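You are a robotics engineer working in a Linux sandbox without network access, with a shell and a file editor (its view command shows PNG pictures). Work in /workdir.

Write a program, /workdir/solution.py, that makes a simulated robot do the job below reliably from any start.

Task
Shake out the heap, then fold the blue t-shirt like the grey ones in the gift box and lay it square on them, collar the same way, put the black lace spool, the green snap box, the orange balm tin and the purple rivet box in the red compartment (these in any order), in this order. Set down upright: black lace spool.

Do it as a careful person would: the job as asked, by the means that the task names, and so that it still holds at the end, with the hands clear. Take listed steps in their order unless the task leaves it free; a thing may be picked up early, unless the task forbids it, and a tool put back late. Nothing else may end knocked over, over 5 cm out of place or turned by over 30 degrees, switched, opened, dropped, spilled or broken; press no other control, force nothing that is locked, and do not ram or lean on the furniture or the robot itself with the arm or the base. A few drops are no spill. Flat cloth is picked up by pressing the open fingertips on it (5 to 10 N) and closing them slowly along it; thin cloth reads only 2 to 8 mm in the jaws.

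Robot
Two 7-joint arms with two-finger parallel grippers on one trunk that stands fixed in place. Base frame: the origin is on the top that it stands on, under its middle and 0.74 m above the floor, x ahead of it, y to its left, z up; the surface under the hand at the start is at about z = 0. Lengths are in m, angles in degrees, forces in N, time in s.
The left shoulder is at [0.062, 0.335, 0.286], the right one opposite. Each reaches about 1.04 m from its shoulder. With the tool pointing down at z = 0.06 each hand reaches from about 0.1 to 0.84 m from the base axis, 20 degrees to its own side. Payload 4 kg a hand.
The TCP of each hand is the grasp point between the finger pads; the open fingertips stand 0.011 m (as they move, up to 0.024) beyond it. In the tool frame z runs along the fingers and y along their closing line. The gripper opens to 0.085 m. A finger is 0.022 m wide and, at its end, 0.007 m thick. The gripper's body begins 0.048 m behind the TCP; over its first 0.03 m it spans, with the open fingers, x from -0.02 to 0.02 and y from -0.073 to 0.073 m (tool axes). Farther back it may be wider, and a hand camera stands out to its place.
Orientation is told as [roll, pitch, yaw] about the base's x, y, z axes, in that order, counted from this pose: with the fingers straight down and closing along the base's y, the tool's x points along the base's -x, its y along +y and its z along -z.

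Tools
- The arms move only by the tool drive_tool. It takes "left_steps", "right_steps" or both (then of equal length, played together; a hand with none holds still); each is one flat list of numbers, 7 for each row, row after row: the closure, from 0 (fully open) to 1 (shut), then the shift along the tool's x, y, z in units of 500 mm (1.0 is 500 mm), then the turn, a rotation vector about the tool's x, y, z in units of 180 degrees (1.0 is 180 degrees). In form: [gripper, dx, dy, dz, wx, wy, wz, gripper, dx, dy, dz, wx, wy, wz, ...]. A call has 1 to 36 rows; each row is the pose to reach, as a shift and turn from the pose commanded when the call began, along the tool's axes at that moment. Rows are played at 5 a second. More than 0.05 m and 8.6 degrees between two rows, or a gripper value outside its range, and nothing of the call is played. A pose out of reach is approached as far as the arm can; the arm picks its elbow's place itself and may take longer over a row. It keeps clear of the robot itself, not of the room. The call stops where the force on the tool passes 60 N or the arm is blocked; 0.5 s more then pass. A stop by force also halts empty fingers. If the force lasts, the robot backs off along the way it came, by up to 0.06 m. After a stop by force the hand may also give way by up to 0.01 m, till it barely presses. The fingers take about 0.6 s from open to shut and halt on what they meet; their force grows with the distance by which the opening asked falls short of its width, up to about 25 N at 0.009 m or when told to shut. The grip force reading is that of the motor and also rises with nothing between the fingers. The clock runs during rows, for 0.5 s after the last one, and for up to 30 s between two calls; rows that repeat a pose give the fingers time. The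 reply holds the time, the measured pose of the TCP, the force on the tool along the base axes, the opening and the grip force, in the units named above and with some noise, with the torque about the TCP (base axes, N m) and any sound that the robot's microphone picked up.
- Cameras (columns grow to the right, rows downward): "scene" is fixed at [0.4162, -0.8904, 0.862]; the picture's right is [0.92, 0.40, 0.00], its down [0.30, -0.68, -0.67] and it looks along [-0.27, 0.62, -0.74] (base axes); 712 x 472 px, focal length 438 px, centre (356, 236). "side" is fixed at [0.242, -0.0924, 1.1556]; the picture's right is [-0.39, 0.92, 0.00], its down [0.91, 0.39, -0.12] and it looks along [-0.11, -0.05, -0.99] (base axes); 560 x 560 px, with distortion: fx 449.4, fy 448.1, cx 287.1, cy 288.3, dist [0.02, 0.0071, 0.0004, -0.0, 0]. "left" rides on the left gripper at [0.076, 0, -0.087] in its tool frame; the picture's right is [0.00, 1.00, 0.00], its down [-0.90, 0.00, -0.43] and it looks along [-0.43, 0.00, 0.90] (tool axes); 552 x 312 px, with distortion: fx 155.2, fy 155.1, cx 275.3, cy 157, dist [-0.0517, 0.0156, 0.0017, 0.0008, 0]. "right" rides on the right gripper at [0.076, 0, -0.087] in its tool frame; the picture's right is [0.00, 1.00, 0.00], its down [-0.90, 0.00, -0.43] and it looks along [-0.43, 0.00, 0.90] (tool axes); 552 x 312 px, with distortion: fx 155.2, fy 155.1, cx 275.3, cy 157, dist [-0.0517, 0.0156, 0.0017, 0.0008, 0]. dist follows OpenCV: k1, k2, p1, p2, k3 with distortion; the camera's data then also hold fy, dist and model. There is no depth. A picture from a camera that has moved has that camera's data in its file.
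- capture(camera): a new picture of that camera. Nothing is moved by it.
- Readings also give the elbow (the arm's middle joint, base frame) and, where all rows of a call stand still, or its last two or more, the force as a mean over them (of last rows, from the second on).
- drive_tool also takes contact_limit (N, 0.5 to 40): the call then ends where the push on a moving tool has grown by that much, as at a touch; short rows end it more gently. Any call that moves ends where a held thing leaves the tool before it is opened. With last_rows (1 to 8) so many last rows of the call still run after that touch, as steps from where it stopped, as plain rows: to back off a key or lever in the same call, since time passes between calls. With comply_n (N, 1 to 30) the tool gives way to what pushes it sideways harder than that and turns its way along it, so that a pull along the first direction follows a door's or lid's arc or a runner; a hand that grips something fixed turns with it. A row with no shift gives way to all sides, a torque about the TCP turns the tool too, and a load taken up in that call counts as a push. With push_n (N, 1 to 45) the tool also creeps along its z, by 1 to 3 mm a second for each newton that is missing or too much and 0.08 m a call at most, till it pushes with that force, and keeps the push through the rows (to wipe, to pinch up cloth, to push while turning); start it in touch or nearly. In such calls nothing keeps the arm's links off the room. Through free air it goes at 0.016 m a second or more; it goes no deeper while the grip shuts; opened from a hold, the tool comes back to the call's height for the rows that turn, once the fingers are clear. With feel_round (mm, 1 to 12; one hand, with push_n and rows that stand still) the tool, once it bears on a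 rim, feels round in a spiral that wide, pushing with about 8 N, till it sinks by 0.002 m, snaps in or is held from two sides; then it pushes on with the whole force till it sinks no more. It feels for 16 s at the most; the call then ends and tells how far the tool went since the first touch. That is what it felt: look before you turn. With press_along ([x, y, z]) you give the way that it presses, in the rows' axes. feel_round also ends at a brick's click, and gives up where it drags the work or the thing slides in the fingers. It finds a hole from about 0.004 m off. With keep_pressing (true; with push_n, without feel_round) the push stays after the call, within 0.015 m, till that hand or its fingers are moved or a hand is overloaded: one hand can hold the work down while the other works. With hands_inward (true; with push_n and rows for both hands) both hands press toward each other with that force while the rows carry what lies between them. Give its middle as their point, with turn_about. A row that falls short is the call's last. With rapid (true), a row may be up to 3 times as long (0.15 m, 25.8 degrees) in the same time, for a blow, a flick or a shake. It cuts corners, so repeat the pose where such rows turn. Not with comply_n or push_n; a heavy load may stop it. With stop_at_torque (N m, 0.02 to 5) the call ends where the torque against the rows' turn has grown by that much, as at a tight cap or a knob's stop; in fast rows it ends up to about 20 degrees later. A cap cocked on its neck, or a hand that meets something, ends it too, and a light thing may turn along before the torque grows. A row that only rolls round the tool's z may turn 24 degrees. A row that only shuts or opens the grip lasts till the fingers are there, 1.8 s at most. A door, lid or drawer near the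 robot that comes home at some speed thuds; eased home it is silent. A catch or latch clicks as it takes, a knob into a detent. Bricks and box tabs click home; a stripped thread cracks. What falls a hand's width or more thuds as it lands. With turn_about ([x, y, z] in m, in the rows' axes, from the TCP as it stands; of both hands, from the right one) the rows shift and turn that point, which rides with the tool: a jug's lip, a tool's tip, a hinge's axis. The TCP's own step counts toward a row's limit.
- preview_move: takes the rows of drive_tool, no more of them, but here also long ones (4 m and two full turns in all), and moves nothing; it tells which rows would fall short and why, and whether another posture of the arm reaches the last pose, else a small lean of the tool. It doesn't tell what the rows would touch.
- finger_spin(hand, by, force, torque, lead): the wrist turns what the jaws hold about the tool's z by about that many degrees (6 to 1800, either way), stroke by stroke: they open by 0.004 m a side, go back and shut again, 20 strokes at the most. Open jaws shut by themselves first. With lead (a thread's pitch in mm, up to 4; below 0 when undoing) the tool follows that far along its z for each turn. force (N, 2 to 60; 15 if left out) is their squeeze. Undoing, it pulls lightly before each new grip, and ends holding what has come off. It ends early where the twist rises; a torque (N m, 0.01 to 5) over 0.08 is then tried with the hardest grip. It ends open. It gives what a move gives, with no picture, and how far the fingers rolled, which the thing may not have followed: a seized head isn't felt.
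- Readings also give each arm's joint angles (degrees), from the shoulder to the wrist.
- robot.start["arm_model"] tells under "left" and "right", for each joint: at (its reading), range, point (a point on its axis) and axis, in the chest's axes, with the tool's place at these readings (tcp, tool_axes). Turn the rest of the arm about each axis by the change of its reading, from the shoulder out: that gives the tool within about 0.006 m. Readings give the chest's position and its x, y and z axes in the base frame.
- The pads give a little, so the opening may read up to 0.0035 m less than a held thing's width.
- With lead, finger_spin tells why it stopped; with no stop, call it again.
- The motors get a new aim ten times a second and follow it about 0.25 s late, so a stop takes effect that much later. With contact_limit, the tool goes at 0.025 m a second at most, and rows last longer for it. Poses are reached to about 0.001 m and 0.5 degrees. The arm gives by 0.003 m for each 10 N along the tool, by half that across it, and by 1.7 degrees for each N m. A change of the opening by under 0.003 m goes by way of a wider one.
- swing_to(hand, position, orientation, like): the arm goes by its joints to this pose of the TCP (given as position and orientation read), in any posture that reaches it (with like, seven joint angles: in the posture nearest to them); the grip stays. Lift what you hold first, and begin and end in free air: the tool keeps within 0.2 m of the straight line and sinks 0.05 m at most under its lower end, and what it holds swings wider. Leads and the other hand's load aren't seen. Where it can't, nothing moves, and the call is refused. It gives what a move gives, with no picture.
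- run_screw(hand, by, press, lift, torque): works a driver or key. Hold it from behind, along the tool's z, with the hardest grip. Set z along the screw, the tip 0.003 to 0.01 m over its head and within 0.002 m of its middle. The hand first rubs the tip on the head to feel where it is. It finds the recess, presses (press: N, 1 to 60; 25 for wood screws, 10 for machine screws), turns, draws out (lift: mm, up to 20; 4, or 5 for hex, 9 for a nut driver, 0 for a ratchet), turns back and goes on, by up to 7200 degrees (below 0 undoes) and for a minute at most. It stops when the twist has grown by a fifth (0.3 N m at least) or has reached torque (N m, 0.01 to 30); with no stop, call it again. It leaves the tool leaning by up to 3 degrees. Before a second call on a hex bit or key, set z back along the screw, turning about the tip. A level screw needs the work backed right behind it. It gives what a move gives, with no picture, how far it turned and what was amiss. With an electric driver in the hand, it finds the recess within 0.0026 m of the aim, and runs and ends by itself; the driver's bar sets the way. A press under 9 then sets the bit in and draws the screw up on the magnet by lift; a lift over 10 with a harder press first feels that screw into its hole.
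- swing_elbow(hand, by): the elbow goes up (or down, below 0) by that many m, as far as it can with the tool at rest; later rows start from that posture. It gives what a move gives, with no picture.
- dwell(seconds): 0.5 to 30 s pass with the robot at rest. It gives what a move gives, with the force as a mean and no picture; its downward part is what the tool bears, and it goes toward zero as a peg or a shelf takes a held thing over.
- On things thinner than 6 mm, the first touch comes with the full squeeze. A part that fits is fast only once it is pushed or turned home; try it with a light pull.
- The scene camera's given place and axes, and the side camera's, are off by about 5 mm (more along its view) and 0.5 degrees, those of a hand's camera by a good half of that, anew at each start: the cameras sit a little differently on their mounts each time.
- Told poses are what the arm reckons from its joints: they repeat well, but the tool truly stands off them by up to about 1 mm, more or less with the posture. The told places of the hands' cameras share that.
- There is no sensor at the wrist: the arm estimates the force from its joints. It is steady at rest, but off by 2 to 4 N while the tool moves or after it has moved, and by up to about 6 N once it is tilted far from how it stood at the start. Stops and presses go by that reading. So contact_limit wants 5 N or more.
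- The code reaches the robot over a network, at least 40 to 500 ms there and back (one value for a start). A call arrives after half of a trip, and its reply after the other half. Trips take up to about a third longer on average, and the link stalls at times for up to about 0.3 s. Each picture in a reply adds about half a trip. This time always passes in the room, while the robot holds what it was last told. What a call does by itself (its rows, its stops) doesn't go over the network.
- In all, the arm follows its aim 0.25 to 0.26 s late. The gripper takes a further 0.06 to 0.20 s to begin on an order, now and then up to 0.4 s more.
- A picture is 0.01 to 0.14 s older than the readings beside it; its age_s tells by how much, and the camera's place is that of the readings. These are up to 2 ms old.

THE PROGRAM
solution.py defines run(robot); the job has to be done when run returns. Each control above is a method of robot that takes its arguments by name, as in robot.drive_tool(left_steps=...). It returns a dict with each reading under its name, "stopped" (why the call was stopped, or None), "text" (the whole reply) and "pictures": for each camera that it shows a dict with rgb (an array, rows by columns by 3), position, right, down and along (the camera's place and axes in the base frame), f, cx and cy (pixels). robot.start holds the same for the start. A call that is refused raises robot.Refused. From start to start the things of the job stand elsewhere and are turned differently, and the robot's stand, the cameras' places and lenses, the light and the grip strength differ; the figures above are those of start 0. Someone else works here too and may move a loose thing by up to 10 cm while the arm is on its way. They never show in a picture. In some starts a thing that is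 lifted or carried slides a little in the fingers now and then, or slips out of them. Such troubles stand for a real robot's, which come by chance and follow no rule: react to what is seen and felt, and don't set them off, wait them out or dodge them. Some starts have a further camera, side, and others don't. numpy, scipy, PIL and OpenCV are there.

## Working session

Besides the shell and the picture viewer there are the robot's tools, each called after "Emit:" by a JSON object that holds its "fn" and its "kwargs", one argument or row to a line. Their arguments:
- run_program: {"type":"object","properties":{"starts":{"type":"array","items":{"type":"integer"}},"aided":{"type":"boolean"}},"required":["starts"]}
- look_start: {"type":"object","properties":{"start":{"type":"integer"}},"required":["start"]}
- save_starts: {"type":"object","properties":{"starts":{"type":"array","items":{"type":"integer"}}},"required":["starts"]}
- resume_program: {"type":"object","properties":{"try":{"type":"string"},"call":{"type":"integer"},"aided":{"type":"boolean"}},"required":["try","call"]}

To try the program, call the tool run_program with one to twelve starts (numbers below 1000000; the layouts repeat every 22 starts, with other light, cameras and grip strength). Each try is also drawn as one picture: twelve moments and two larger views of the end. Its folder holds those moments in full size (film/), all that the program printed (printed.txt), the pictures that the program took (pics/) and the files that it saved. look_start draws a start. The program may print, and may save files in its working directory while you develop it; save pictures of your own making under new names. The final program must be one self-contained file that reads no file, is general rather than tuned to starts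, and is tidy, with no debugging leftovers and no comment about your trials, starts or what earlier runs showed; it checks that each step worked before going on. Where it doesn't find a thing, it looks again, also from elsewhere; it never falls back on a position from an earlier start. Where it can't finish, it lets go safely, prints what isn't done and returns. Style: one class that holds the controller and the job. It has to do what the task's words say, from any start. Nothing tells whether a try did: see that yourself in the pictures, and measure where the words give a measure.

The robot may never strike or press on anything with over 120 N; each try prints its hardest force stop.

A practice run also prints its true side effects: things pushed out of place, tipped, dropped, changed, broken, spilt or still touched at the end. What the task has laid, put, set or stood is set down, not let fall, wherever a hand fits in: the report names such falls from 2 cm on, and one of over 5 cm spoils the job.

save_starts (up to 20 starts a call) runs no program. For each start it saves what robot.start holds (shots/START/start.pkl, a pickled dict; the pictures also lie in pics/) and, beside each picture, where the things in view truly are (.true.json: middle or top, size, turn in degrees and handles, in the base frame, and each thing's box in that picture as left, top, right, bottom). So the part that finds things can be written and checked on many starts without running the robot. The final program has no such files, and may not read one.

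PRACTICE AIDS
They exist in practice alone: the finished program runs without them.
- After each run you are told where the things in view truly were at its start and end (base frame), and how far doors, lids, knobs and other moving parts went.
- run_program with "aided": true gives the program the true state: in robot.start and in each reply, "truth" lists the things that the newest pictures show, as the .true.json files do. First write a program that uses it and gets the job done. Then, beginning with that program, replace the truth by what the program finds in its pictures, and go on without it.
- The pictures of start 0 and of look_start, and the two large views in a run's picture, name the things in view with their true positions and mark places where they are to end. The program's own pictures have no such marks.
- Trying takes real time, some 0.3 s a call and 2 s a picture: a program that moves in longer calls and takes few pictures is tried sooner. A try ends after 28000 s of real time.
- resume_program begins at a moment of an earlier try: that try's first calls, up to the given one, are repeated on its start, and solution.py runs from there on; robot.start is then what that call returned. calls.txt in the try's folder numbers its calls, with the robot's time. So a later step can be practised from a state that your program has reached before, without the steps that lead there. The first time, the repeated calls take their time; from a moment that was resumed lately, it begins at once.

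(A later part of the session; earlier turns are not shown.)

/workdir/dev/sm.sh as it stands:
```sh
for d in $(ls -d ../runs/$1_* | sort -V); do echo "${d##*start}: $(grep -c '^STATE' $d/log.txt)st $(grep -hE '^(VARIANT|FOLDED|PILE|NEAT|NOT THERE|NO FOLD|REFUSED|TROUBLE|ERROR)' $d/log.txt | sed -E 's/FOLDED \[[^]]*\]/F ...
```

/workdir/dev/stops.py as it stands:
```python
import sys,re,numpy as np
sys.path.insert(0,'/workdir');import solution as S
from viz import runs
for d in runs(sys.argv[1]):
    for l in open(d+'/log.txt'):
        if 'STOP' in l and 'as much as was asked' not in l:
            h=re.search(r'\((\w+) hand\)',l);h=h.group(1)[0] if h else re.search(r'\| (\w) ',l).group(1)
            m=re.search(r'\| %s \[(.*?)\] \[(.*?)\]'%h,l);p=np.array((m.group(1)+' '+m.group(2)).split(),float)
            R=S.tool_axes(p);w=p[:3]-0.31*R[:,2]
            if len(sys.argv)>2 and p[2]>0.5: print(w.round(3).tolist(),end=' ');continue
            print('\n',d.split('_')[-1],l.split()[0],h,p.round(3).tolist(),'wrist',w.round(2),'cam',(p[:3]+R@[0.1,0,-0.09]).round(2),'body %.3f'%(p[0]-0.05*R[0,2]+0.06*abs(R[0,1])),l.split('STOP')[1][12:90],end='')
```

Emit:
{"fn": "run_program", "kwargs": {
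  "starts": [46,47,48,49,50,51,52,53,54,55,56,57],
  "aided": true
}}

```text
start 46: the program ran to its end; ended at 740 s after 295 calls; force stops 0; side effects: none; picture: runs/011_start46/film.png
truly, at the start (base frame, m): blue t-shirt middle [0.142, -0.157, 0.03], its own corners (two of the hem, then the upper outer ends) [[0.086, -0.1, 0.002], [0.118, -0.176, 0.005], [0.088, -0.225, 0.001], [0.139, -0.052, 0.001]], the middle of its top edge [0.214, -0.228, 0.009], 18% lying open; black lace spool middle [0.055, 0.185, 0.029], turned -90.0 degrees; red compartment top [0.294, -0.616, 0.004], turned -108.0 degrees; green snap box middle [0.127, 0.185, 0.022], turned -90.0 degrees; orange balm tin middle [0.199, 0.185, 0.021], turned -90.0 degrees; purple rivet box middle [0.271, 0.185, 0.022], turned -90.0 degrees; gift tray middle [0.163, 0.185, 0.007], turned -90.0 degrees; cream gift box middle [0.156, -0.572, 0.015], turned -108.0 degrees
truly, at the end (base frame, m): blue t-shirt middle [0.108, -0.555, 0.06], its own corners (two of the hem, then the upper outer ends) [[0.223, -0.553, 0.051], [0.189, -0.626, 0.052], [0.155, -0.527, 0.059], [0.117, -0.614, 0.065]], the middle of its top edge [0.226, -0.594, 0.047], 26% lying open; black lace spool middle [0.32, -0.532, 0.029], turned -108.0 degrees; red compartment top [0.293, -0.615, 0.004], turned -107.0 degrees; green snap box middle [0.306, -0.586, 0.022], turned -107.0 degrees; orange balm tin middle [0.291, -0.64, 0.021], turned -107.0 degrees; purple rivet box middle [0.273, -0.694, 0.022], turned -106.0 degrees; folded grey t-shirt middle [0.118, -0.56, 0.035], turned -107.0 degrees; folded grey t-shirt middle [0.119, -0.564, 0.014], turned -107.0 degrees; cream gift box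 middle [0.155, -0.573, 0.015], turned -107.0 degrees

start 47: the program ran to its end; ended at 491 s after 223 calls; force stops 0; side effects: none; picture: runs/011_start47/film.png
truly, at the start (base frame, m): blue t-shirt middle [0.152, -0.155, 0.03], its own corners (two of the hem, then the upper outer ends) [[0.218, -0.109, 0.002], [0.137, -0.128, 0.005], [0.094, -0.091, 0.001], [0.256, -0.17, 0.001]], the middle of its top edge [0.07, -0.214, 0.009], 18% lying open; black lace spool middle [0.055, 0.185, 0.029], turned -90.0 degrees; red compartment top [0.305, -0.552, 0.004], turned -94.0 degrees; green snap box middle [0.127, 0.185, 0.022], turned -90.0 degrees; orange balm tin middle [0.199, 0.185, 0.021], turned -90.0 degrees; purple rivet box middle [0.271, 0.185, 0.022], turned -90.0 degrees; gift tray middle [0.163, 0.185, 0.007], turned -90.0 degrees
truly, at the end (base frame, m): blue t-shirt middle [0.122, -0.529, 0.06], its own corners (two of the hem, then the upper outer ends) [[0.229, -0.474, 0.047], [0.208, -0.595, 0.056], [0.182, -0.515, 0.057], [0.188, -0.478, 0.065]], the middle of its top edge [0.251, -0.538, 0.038], 28% lying open; black lace spool middle [0.315, -0.46, 0.029], turned -93.0 degrees; red compartment top [0.308, -0.549, 0.004], turned -93.0 degrees; green snap box middle [0.308, -0.521, 0.022], turned -94.0 degrees; orange balm tin middle [0.314, -0.571, 0.021], turned -94.0 degrees; purple rivet box middle [0.306, -0.629, 0.022], turned -93.0 degrees; folded grey t-shirt middle [0.125, -0.537, 0.035], turned -93.0 degrees; folded grey t-shirt middle [0.127, -0.539, 0.014], turned -94.0 degrees; cream gift box middle [0.163, -0.54, 0.015], turned -93.0 degrees

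start 48: the program ran to its end; ended at 559 s after 248 calls; force stops 0; side effects: none; picture: runs/011_start48/film.png
truly, at the start (base frame, m): blue t-shirt middle [0.152, -0.155, 0.03], its own corners (two of the hem, then the upper outer ends) [[0.22, -0.111, 0.002], [0.138, -0.128, 0.005], [0.097, -0.088, 0.001], [0.255, -0.174, 0.001]], the middle of its top edge [0.068, -0.211, 0.009], 18% lying open; black lace spool middle [0.055, 0.185, 0.029], turned -90.0 degrees; red compartment top [0.307, -0.58, 0.004], turned -87.0 degrees; green snap box middle [0.127, 0.185, 0.022], turned -90.0 degrees; orange balm tin middle [0.199, 0.185, 0.021], turned -90.0 degrees; purple rivet box middle [0.271, 0.185, 0.022], turned -90.0 degrees
truly, at the end (base frame, m): blue t-shirt middle [0.13, -0.579, 0.059], its own corners (two of the hem, then the upper outer ends) [[0.235, -0.5, 0.05], [0.228, -0.631, 0.051], [0.188, -0.546, 0.066], [0.167, -0.604, 0.052]], the middle of its top edge [0.246, -0.55, 0.041], 28% lying open; black lace spool middle [0.306, -0.495, 0.029], turned -86.0 degrees; red compartment top [0.309, -0.58, 0.004], turned -87.0 degrees; green snap box middle [0.316, -0.552, 0.022], turned -86.0 degrees; orange balm tin middle [0.312, -0.606, 0.021], turned -86.0 degrees; purple rivet box middle [0.317, -0.663, 0.022], turned -87.0 degrees; folded grey t-shirt middle [0.126, -0.589, 0.035], turned -86.0 degrees; folded grey t-shirt middle [0.132, -0.586, 0.014], turned -87.0 degrees; cream gift box middle [0.164, -0.588, 0.015], turned -87.0 degrees

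start 49: the program ran to its end; ended at 592 s after 270 calls; force stops 0; side effects: none; picture: runs/011_start49/film.png
truly, at the start (base frame, m): blue t-shirt middle [0.154, -0.157, 0.03], its own corners (two of the hem, then the upper outer ends) [[0.234, -0.151, 0.002], [0.155, -0.127, 0.005], [0.137, -0.073, 0.001], [0.236, -0.223, 0.001]], the middle of its top edge [0.053, -0.167, 0.009], 17% lying open; black lace spool middle [0.055, 0.185, 0.029], turned -90.0 degrees; red compartment top [0.294, -0.592, 0.004], turned -95.0 degrees; green snap box middle [0.127, 0.185, 0.022], turned -90.0 degrees; orange balm tin middle [0.199, 0.185, 0.021], turned -90.0 degrees; purple rivet box middle [0.271, 0.185, 0.022], turned -90.0 degrees; gift tray middle [0.163, 0.185, 0.007], turned -90.0 degrees
truly, at the end (base frame, m): blue t-shirt middle [0.105, -0.578, 0.06], its own corners (two of the hem, then the upper outer ends) [[0.228, -0.525, 0.048], [0.197, -0.649, 0.051], [0.163, -0.536, 0.066], [0.142, -0.616, 0.058]], the middle of its top edge [0.223, -0.589, 0.047], 27% lying open; black lace spool middle [0.3, -0.508, 0.029], turned -94.0 degrees; red compartment top [0.291, -0.593, 0.004], turned -95.0 degrees; green snap box middle [0.296, -0.568, 0.022], turned -95.0 degrees; orange balm tin middle [0.291, -0.623, 0.021], turned -96.0 degrees; purple rivet box middle [0.283, -0.68, 0.022], turned -95.0 degrees; folded grey t-shirt middle [0.108, -0.576, 0.035], turned -95.0 degrees; folded grey t-shirt middle [0.109, -0.579, 0.014], turned -95.0 degrees; cream gift box middle [0.146, -0.58, 0.015], turned -95.0 degrees

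start 50: the program ran to its end; ended at 566 s after 263 calls; force stops 0; side effects: none; picture: runs/011_start50/film.png
truly, at the start (base frame, m): blue t-shirt middle [0.154, -0.157, 0.03], its own corners (two of the hem, then the upper outer ends) [[0.234, -0.148, 0.002], [0.153, -0.127, 0.005], [0.133, -0.073, 0.001], [0.238, -0.219, 0.001]], the middle of its top edge [0.054, -0.171, 0.009], 17% lying open; black lace spool middle [0.055, 0.185, 0.029], turned -90.0 degrees; red compartment top [0.311, -0.612, 0.004], turned -104.0 degrees; green snap box middle [0.127, 0.185, 0.022], turned -90.0 degrees; orange balm tin middle [0.199, 0.185, 0.021], turned -90.0 degrees; purple rivet box middle [0.271, 0.185, 0.022], turned -90.0 degrees
truly, at the end (base frame, m): blue t-shirt middle [0.482, -0.011, 0.03], its own corners (two of the hem, then the upper outer ends) [[0.618, -0.04, 0.002], [0.526, 0.028, 0.041], [0.474, 0.072, 0.001], [0.477, -0.049, 0.013]], the middle of its top edge [0.459, 0.028, 0.002], 22% lying open; black lace spool middle [0.055, 0.185, 0.029], turned -90.0 degrees; red compartment top [0.31, -0.612, 0.004], turned -104.0 degrees; green snap box middle [0.127, 0.185, 0.022], turned -90.0 degrees; orange balm tin middle [0.199, 0.185, 0.021], turned -90.0 degrees; purple rivet box middle [0.271, 0.185, 0.022], turned -90.0 degrees; cream gift box middle [0.169, -0.578, 0.015], turned -104.0 degrees; folded grey t-shirt middle [0.132, -0.568, 0.035], turned -103.0 degrees; folded grey t-shirt middle [0.133, -0.574, 0.014], turned -104.0 degrees
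A step failed: row 1 steps farther than a row can; nothing moved
A step failed: the red compartment is not to be seen
Not done: the blue t-shirt is not packed as asked.
Not done: the purple rivet box is not packed as asked.
Not done: the orange balm tin is not packed as asked.
Not done: the green snap box is not packed as asked.
Not done: the black lace spool is not packed as asked.

start 51: the program ran to its end; ended at 1099 s after 346 calls; force stops 0; side effects: none; picture: runs/011_start51/film.png
truly, at the start (base frame, m): blue t-shirt middle [0.15, -0.154, 0.03], its own corners (two of the hem, then the upper outer ends) [[0.197, -0.089, 0.002], [0.127, -0.133, 0.005], [0.074, -0.112, 0.001], [0.253, -0.134, 0.001]], the middle of its top edge [0.092, -0.237, 0.009], 18% lying open; black lace spool middle [0.055, 0.185, 0.029], turned -90.0 degrees; red compartment top [0.287, -0.581, 0.004], turned -98.0 degrees; green snap box middle [0.127, 0.185, 0.022], turned -90.0 degrees; orange balm tin middle [0.199, 0.185, 0.021], turned -90.0 degrees; purple rivet box middle [0.271, 0.185, 0.022], turned -90.0 degrees
truly, at the end (base frame, m): blue t-shirt middle [0.431, -0.162, 0.004], its own corners (two of the hem, then the upper outer ends) [[0.269, 0.084, 0.002], [0.596, 0.073, 0.011], [0.59, -0.314, 0.014], [0.253, -0.308, 0.003]], the middle of its top edge [0.434, -0.375, 0.005], 91% lying open; black lace spool middle [0.055, 0.185, 0.029], turned -90.0 degrees; red compartment top [0.287, -0.581, 0.004], turned -98.0 degrees; green snap box middle [0.127, 0.185, 0.022], turned -90.0 degrees; orange balm tin middle [0.199, 0.185, 0.021], turned -90.0 degrees; purple rivet box middle [0.271, 0.185, 0.022], turned -90.0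 degrees; folded grey t-shirt middle [0.106, -0.553, 0.035], turned -98.0 degrees; folded grey t-shirt middle [0.108, -0.559, 0.014], turned -99.0 degrees; cream gift box middle [0.144, -0.559, 0.015], turned -98.0 degrees
A step failed: the shirt could not be spread flat
A step failed: the shirt could not be spread flat
A step failed: the shirt could not be folded neatly
Not done: the blue t-shirt is not packed as asked.
Not done: the purple rivet box is not packed as asked.
Not done: the orange balm tin is not packed as asked.
Not done: the green snap box is not packed as asked.
Not done: the black lace spool is not packed as asked.

start 52: the program ran to its end; ended at 940 s after 351 calls; force stops 0; side effects: none; picture: runs/011_start52/film.png
truly, at the start (base frame, m): blue t-shirt middle [0.15, -0.154, 0.03], its own corners (two of the hem, then the upper outer ends) [[0.198, -0.089, 0.002], [0.128, -0.133, 0.005], [0.075, -0.111, 0.001], [0.253, -0.135, 0.001]], the middle of its top edge [0.091, -0.236, 0.009], 18% lying open; black lace spool middle [0.055, 0.185, 0.029], turned -90.0 degrees; red compartment top [0.283, -0.575, 0.004], turned -96.0 degrees; green snap box middle [0.127, 0.185, 0.022], turned -90.0 degrees; orange balm tin middle [0.199, 0.185, 0.021], turned -90.0 degrees; purple rivet box middle [0.271, 0.185, 0.022], turned -90.0 degrees; gift tray middle [0.163, 0.185, 0.007], turned -90.0 degrees
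truly, at the end (base frame, m): blue t-shirt middle [0.087, -0.545, 0.062], its own corners (two of the hem, then the upper outer ends) [[0.175, -0.525, 0.065], [0.145, -0.635, 0.073], [0.165, -0.596, 0.061], [0.156, -0.525, 0.078]], the middle of its top edge [0.227, -0.548, 0.037], 29% lying open; black lace spool middle [0.286, -0.49, 0.029], turned -96.0 degrees; red compartment top [0.278, -0.574, 0.004], turned -96.0 degrees; green snap box middle [0.283, -0.546, 0.022], turned -96.0 degrees; orange balm tin middle [0.279, -0.604, 0.021], turned -97.0 degrees; purple rivet box middle [0.27, -0.656, 0.022], turned -96.0 degrees; folded grey t-shirt middle [0.095, -0.554, 0.035], turned -96.0 degrees; folded grey t-shirt middle [0.097, -0.558, 0.014], turned -96.0 degrees; cream gift box middle [0.134, -0.559, 0.015], turned -96.0 degrees
A step failed: the shirt could not be spread flat

start 53: the program ran to its end; ended at 911 s after 350 calls; force stops 0; side effects: none; picture: runs/011_start53/film.png
truly, at the start (base frame, m): blue t-shirt middle [0.142, -0.157, 0.03], its own corners (two of the hem, then the upper outer ends) [[0.089, -0.097, 0.002], [0.117, -0.175, 0.005], [0.085, -0.222, 0.001], [0.145, -0.052, 0.001]], the middle of its top edge [0.211, -0.231, 0.009], 18% lying open; black lace spool middle [0.055, 0.185, 0.029], turned -90.0 degrees; red compartment top [0.31, -0.542, 0.004], turned -78.0 degrees; green snap box middle [0.127, 0.185, 0.022], turned -90.0 degrees; orange balm tin middle [0.199, 0.185, 0.021], turned -90.0 degrees; purple rivet box middle [0.271, 0.185, 0.022], turned -90.0 degrees
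truly, at the end (base frame, m): blue t-shirt middle [0.136, -0.57, 0.062], its own corners (two of the hem, then the upper outer ends) [[0.226, -0.512, 0.048], [0.207, -0.578, 0.05], [0.198, -0.545, 0.077], [0.166, -0.621, 0.063]], the middle of its top edge [0.259, -0.54, 0.031], 26% lying open; black lace spool middle [0.299, -0.458, 0.029], turned -79.0 degrees; red compartment top [0.314, -0.543, 0.004], turned -79.0 degrees; green snap box middle [0.308, -0.516, 0.022], turned -80.0 degrees; orange balm tin middle [0.319, -0.572, 0.021], turned -79.0 degrees; purple rivet box middle [0.332, -0.625, 0.022], turned -79.0 degrees; folded grey t-shirt middle [0.134, -0.578, 0.035], turned -78.0 degrees; folded grey t-shirt middle [0.139, -0.571, 0.014], turned -79.0 degrees; cream gift box middle [0.172, -0.571, 0.015], turned -79.0 degrees

start 54: the program ran to its end; ended at 1172 s after 454 calls; force stops 0; side effects: none; picture: runs/011_start54/film.png
truly, at the start (base frame, m): blue t-shirt middle [0.152, -0.155, 0.03], its own corners (two of the hem, then the upper outer ends) [[0.221, -0.113, 0.002], [0.139, -0.127, 0.005], [0.098, -0.087, 0.001], [0.255, -0.176, 0.001]], the middle of its top edge [0.067, -0.209, 0.009], 18% lying open; black lace spool middle [0.055, 0.185, 0.029], turned -90.0 degrees; red compartment top [0.312, -0.549, 0.004], turned -76.0 degrees; green snap box middle [0.127, 0.185, 0.022], turned -90.0 degrees; orange balm tin middle [0.199, 0.185, 0.021], turned -90.0 degrees; purple rivet box middle [0.271, 0.185, 0.022], turned -90.0 degrees; gift tray middle [0.163, 0.185, 0.007], turned -90.0 degrees
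truly, at the end (base frame, m): blue t-shirt middle [0.118, -0.594, 0.06], its own corners (two of the hem, then the upper outer ends) [[0.219, -0.485, 0.05], [0.212, -0.615, 0.058], [0.152, -0.54, 0.066], [0.152, -0.623, 0.064]], the middle of its top edge [0.236, -0.555, 0.047], 28% lying open; black lace spool middle [0.289, -0.468, 0.029], turned -76.0 degrees; red compartment top [0.309, -0.549, 0.004], turned -76.0 degrees; green snap box middle [0.303, -0.524, 0.022], turned -76.0 degrees; orange balm tin middle [0.316, -0.579, 0.021], turned -76.0 degrees; purple rivet box middle [0.33, -0.634, 0.022], turned -76.0 degrees; folded grey t-shirt middle [0.13, -0.593, 0.035], turned -75.0 degrees; folded grey t-shirt middle [0.134, -0.587, 0.014], turned -76.0 degrees; cream gift box middle [0.168, -0.585, 0.015], turned -76.0 degrees

start 55: the program ran to its end; ended at 1029 s after 415 calls; force stops 0; side effects: none; picture: runs/011_start55/film.png
truly, at the start (base frame, m): blue t-shirt middle [0.143, -0.156, 0.03], its own corners (two of the hem, then the upper outer ends) [[0.101, -0.087, 0.002], [0.115, -0.169, 0.005], [0.075, -0.209, 0.001], [0.165, -0.053, 0.001]], the middle of its top edge [0.197, -0.241, 0.009], 17% lying open; black lace spool middle [0.055, 0.185, 0.029], turned -90.0 degrees; red compartment top [0.27, -0.574, 0.004], turned -89.0 degrees; green snap box middle [0.127, 0.185, 0.022], turned -90.0 degrees; orange balm tin middle [0.199, 0.185, 0.021], turned -90.0 degrees; purple rivet box middle [0.271, 0.185, 0.022], turned -90.0 degrees; gift tray middle [0.163, 0.185, 0.007], turned -90.0 degrees
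truly, at the end (base frame, m): blue t-shirt middle [0.072, -0.578, 0.06], its own corners (two of the hem, then the upper outer ends) [[0.161, -0.554, 0.06], [0.187, -0.651, 0.049], [0.092, -0.536, 0.075], [0.094, -0.608, 0.05]], the middle of its top edge [0.204, -0.561, 0.045], 28% lying open; black lace spool middle [0.268, -0.489, 0.029], turned -88.0 degrees; red compartment top [0.266, -0.573, 0.004], turned -88.0 degrees; green snap box middle [0.266, -0.548, 0.022], turned -89.0 degrees; orange balm tin middle [0.269, -0.605, 0.021], turned -88.0 degrees; purple rivet box middle [0.269, -0.66, 0.022], turned -88.0 degrees; folded grey t-shirt middle [0.082, -0.576, 0.035], turned -88.0 degrees; folded grey t-shirt middle [0.086, -0.574, 0.014], turned -89.0 degrees; cream gift box middle [0.121, -0.576, 0.015], turned -88.0 degrees

start 56: the program ran to its end; ended at 1131 s after 442 calls; force stops 0; side effects: none; picture: runs/011_start56/film.png
truly, at the start (base frame, m): blue t-shirt middle [0.141, -0.161, 0.03], its own corners (two of the hem, then the upper outer ends) [[0.063, -0.143, 0.002], [0.132, -0.19, 0.005], [0.133, -0.247, 0.001], [0.083, -0.074, 0.001]], the middle of its top edge [0.24, -0.181, 0.009], 18% lying open; black lace spool middle [0.055, 0.185, 0.029], turned -90.0 degrees; red compartment top [0.319, -0.537, 0.004], turned -78.0 degrees; green snap box middle [0.127, 0.185, 0.022], turned -90.0 degrees; orange balm tin middle [0.199, 0.185, 0.021], turned -90.0 degrees; purple rivet box middle [0.271, 0.185, 0.022], turned -90.0 degrees; gift tray middle [0.163, 0.185, 0.007], turned -90.0 degrees
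truly, at the end (base frame, m): blue t-shirt middle [0.13, -0.568, 0.059], its own corners (two of the hem, then the upper outer ends) [[0.208, -0.462, 0.049], [0.22, -0.63, 0.051], [0.148, -0.554, 0.06], [0.184, -0.586, 0.052]], the middle of its top edge [0.252, -0.533, 0.039], 30% lying open; black lace spool middle [0.298, -0.454, 0.029], turned -77.0 degrees; red compartment top [0.315, -0.537, 0.004], turned -78.0 degrees; green snap box middle [0.311, -0.509, 0.022], turned -78.0 degrees; orange balm tin middle [0.323, -0.564, 0.021], turned -78.0 degrees; purple rivet box middle [0.337, -0.619, 0.022], turned -78.0 degrees; folded grey t-shirt middle [0.134, -0.575, 0.035], turned -77.0 degrees; folded grey t-shirt middle [0.139, -0.569, 0.014], turned -78.0 degrees; cream gift box middle [0.173, -0.568, 0.015], turned -78.0 degrees

start 57: the program ran to its end; ended at 568 s after 243 calls; force stops 0; side effects: none; picture: runs/011_start57/film.png
truly, at the start (base frame, m): blue t-shirt middle [0.153, -0.164, 0.03], its own corners (two of the hem, then the upper outer ends) [[0.2, -0.229, 0.002], [0.18, -0.149, 0.005], [0.217, -0.106, 0.001], [0.139, -0.268, 0.001]], the middle of its top edge [0.093, -0.083, 0.009], 17% lying open; black lace spool middle [0.055, 0.185, 0.029], turned -90.0 degrees; red compartment top [0.303, -0.572, 0.004], turned -95.0 degrees; green snap box middle [0.127, 0.185, 0.022], turned -90.0 degrees; orange balm tin middle [0.199, 0.185, 0.021], turned -90.0 degrees; purple rivet box middle [0.271, 0.185, 0.022], turned -90.0 degrees; cream gift box middle [0.159, -0.559, 0.015], turned -95.0 degrees; folded grey t-shirt middle [0.121, -0.554, 0.035], turned -95.0 degrees; folded grey t-shirt middle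 [0.122, -0.558, 0.014], turned -96.0 degrees
truly, at the end (base frame, m): blue t-shirt middle [0.118, -0.551, 0.061], its own corners (two of the hem, then the upper outer ends) [[0.231, -0.492, 0.051], [0.214, -0.659, 0.05], [0.17, -0.537, 0.065], [0.146, -0.582, 0.052]], the middle of its top edge [0.242, -0.553, 0.045], 28% lying open; black lace spool middle [0.314, -0.488, 0.029], turned -105.0 degrees; red compartment top [0.304, -0.572, 0.004], turned -95.0 degrees; green snap box middle [0.312, -0.547, 0.022], turned -96.0 degrees; orange balm tin middle [0.302, -0.602, 0.021], turned -96.0 degrees; purple rivet box middle [0.298, -0.658, 0.022], turned -95.0 degrees; folded grey t-shirt middle [0.122, -0.554, 0.035], turned -95.0 degrees; folded grey t-shirt middle [0.123, -0.557, 0.014], turned -96.0 degrees; cream gift box middle [0.16, -0.558, 0.015], turned -95.0 degrees
```

```bash
cd /workdir/dev; sh sm.sh 011; python3 stops.py 011 | cut -c1-200; grep -c leant ../runs/011_*/log.txt | grep -v ':0'; for s in 51 52; do echo $s; grep -hE '^(STATE|MIDDLE|TROUBLE)' ../runs/011_start$s/log.txt | sed 's/0\././g; s/, /,/g; s/misfit/m/; s/missing/ms/; s/STATE//'; done
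```

```text
46: 6st F[.23,.194].006.683 PILE[-.005,.004]-1.0[.238,.199].008edges.011collar.007 NEAT.509 
47: 3st F[.237,.208].011.76 PILE[-.001,.007]-2.0[.243,.211].008edges.012collar.011 NEAT.521 
48: 3st F[.234,.198].009.573 PILE[.003,.011]1.5[.235,.211].009edges.016collar.015 NEAT.669 
49: 3st F[.236,.195].007.632 PILE[-.002,-.0].0[.237,.21].007edges.002collar.004 NEAT.458 
50: 5st REFUSEDswing_toitfoundnowaythere;nothingmoved REFUSEDswing_toitfoundnowaythere;nothingmoved REFUSEDswing_toitfoundnowaythere;nothingmoved REFUSEDswing_toitfoundnowaythere;nothingmoved NOTTHERE REFUSEDswing_toitfoundnowaythere;nothingmoved NOTTHERE REFUSEDswing_toitfoundnowaythere;nothingmoved NOTTHERE REFUSEDswing_toitfoundnowaythere;nothingmoved F[.466,.185].0099.858 REFUSEDswing_toitfoundnowaythere;nothingmoved REF
51: 18st TROUBLEtheshirtcouldnotbespreadflat NEATinf TROUBLEtheshirtcouldnotbespreadflat NEATinf TROUBLEtheshirtcouldnotbefoldedneatly 
52: 10st TROUBLEtheshirtcouldnotbespreadflat NEATinf F[.235,.209].009.621 PILE[.001,-.002]-.5[.25,.222].011edges.009collar.021 NEAT.885 
53: 9st F[.235,.184].009.99 PILE[.007,.008].0[.235,.189].01edges.018collar.006 NEAT.795 
54: 9st F[.233,.188].005.775 PILE[-.001,.009]5.5[.24,.199].009edges.025collar.015 NEAT1.037 F[.238,.201].008.518 PILE[-.006,.003]2.0[.235,.21].013edges.01collar.007 NEAT.835 
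55: 7st F[.232,.212].006.429 PILE[-.0,-.0].5[.239,.22].009edges.007collar.028 NEAT1.167 F[.234,.208].005.363 PILE[-.002,-.004]-2.5[.243,.21].012edges.01collar.014 NEAT.767 
56: 8st F[.228,.217].007.45 PILE[.003,-.001]-1.0[.237,.242].012edges.021collar.035 NEAT1.457 F[.236,.205].011.72 PILE[-.001,.008]3.5[.242,.213].007edges.018collar.013 NEAT.747 
57: 3st F[.23,.205].006.399 PILE[-.001,.002]-1.0[.236,.218].011edges.009collar.014 NEAT.74 

 start48 #215 r [0.311, -0.55, 0.082, 3.0, -10.0, -1.0] wrist [ 0.36 -0.54  0.39] cam [ 0.43 -0.54  0.15] body 0.323 row 1 (right hand): the held thing left the tool; the commanded pose is now th
../runs/011_start50/log.txt:1
51
 1 m .282 open .389 up False ms inf [.625,-.112,296.552,64.531,-.008]
 3 m .142 open .507 up False ms .1 [.624,-.186,-342.094,332.936,-.012]
 4 m .084 open .951 up False ms .008 [.469,-.102,-289.643,316.545,.213]
 5 m .086 open 1.006 up False ms .018 [.405,-.167,-92.833,183.838,1.259]
MIDDLE [.404,-.163,-93.489,.0,1.0] .007
 6 m .123 open 1.006 up False ms .005 [.429,-.155,-9.342,178.467,1.253]
MIDDLE [.439,-.153,-89.292,.0,1.0] .011
 7 m .128 open 1.025 up True ms .011 [.427,-.149,-88.347,178.56,1.248]
 8 m .147 open .987 up False ms .009 [.429,-.158,-88.554,176.763,1.251]
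MIDDLE [.44,-.16,-87.488,.0,1.0] .01
 9 m .111 open .971 up False ms .003 [.429,-.163,-89.402,181.573,1.25]
MIDDLE [.436,-.159,-87.427,.0,1.0] .011
TROUBLE the shirt could not be spread flat
 0 m .101 open .989 up True ms .012 [.431,-.144,-89.46,94.935,.191]
 1 m .155 open .999 up False ms .006 [.436,-.158,-88.028,179.164,1.249]
MIDDLE [.448,-.165,-86.094,.0,1.0] .01
 2 m .136 open .99 up False ms .007 [.423,-.158,-89.18,185.933,1.244]
MIDDLE [.435,-.159,-87.255,.0,1.0] .01
 3 m .128 open 1.001 up True ms .007 [.432,-.147,-89.578,176.937,1.241]
 4 m .136 open .986 up False ms .009 [.426,-.152,-89.749,18.673,1.257]
MIDDLE [.438,-.153,-87.919,.0,1.0] .009
 5 m .134 open .989 up False ms .007 [.425,-.156,-89.217,173.027,1.256]
MIDDLE [.436,-.158,-87.25,.0,1.0] .009
 6 m .12 open .995 up True ms .009 [.432,-.151,-9.923,179.511,1.25]
 7 m .136 open .992 up False ms .007 [.427,-.154,-89.982,178.455,1.241]
MIDDLE [.438,-.156,-88.053,.0,1.0] .009
 8 m .131 open .991 up False ms .008 [.425,-.16,-88.567,18.307,1.258]
MIDDLE [.433,-.158,-87.126,.0,1.0] .008
 9 m .118 open .996 up True ms .017 [.426,-.148,-91.568,181.714,1.252]
TROUBLE the shirt could not be spread flat
TROUBLE the shirt could not be folded neatly
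52
 1 m .043 open .717 up True ms inf [.514,-.125,-139.907,14.075,.088]
 2 m .058 open .888 up True ms .015 [.432,-.051,9.228,-.799,.142]
 3 m .099 open .892 up False ms .1 [.433,-.158,-91.983,10.644,.178]
 4 m .092 open .933 up True ms .099 [.427,-.127,-101.538,103.44,.187]
 5 m .065 open .998 up True ms .024 [.413,-.096,-168.411,257.522,.197]
 6 m .109 open .823 up False ms .1 [.466,-.153,-87.408,93.98,.13]
 7 m .055 open .826 up True ms .098 [.494,-.148,-91.49,91.557,.122]
 8 m .105 open .958 up True ms .1 [.43,-.122,-157.029,248.307,.207]
 9 m .11 open 1.019 up True ms .014 [.422,-.069,88.561,1.981,.191]
TROUBLE the shirt could not be spread flat
 0 m .081 open .935 up False ms .008 [.444,-.163,-88.303,99.2,.186]
MIDDLE [.444,-.156,-86.843,.0,1.0] .003
```

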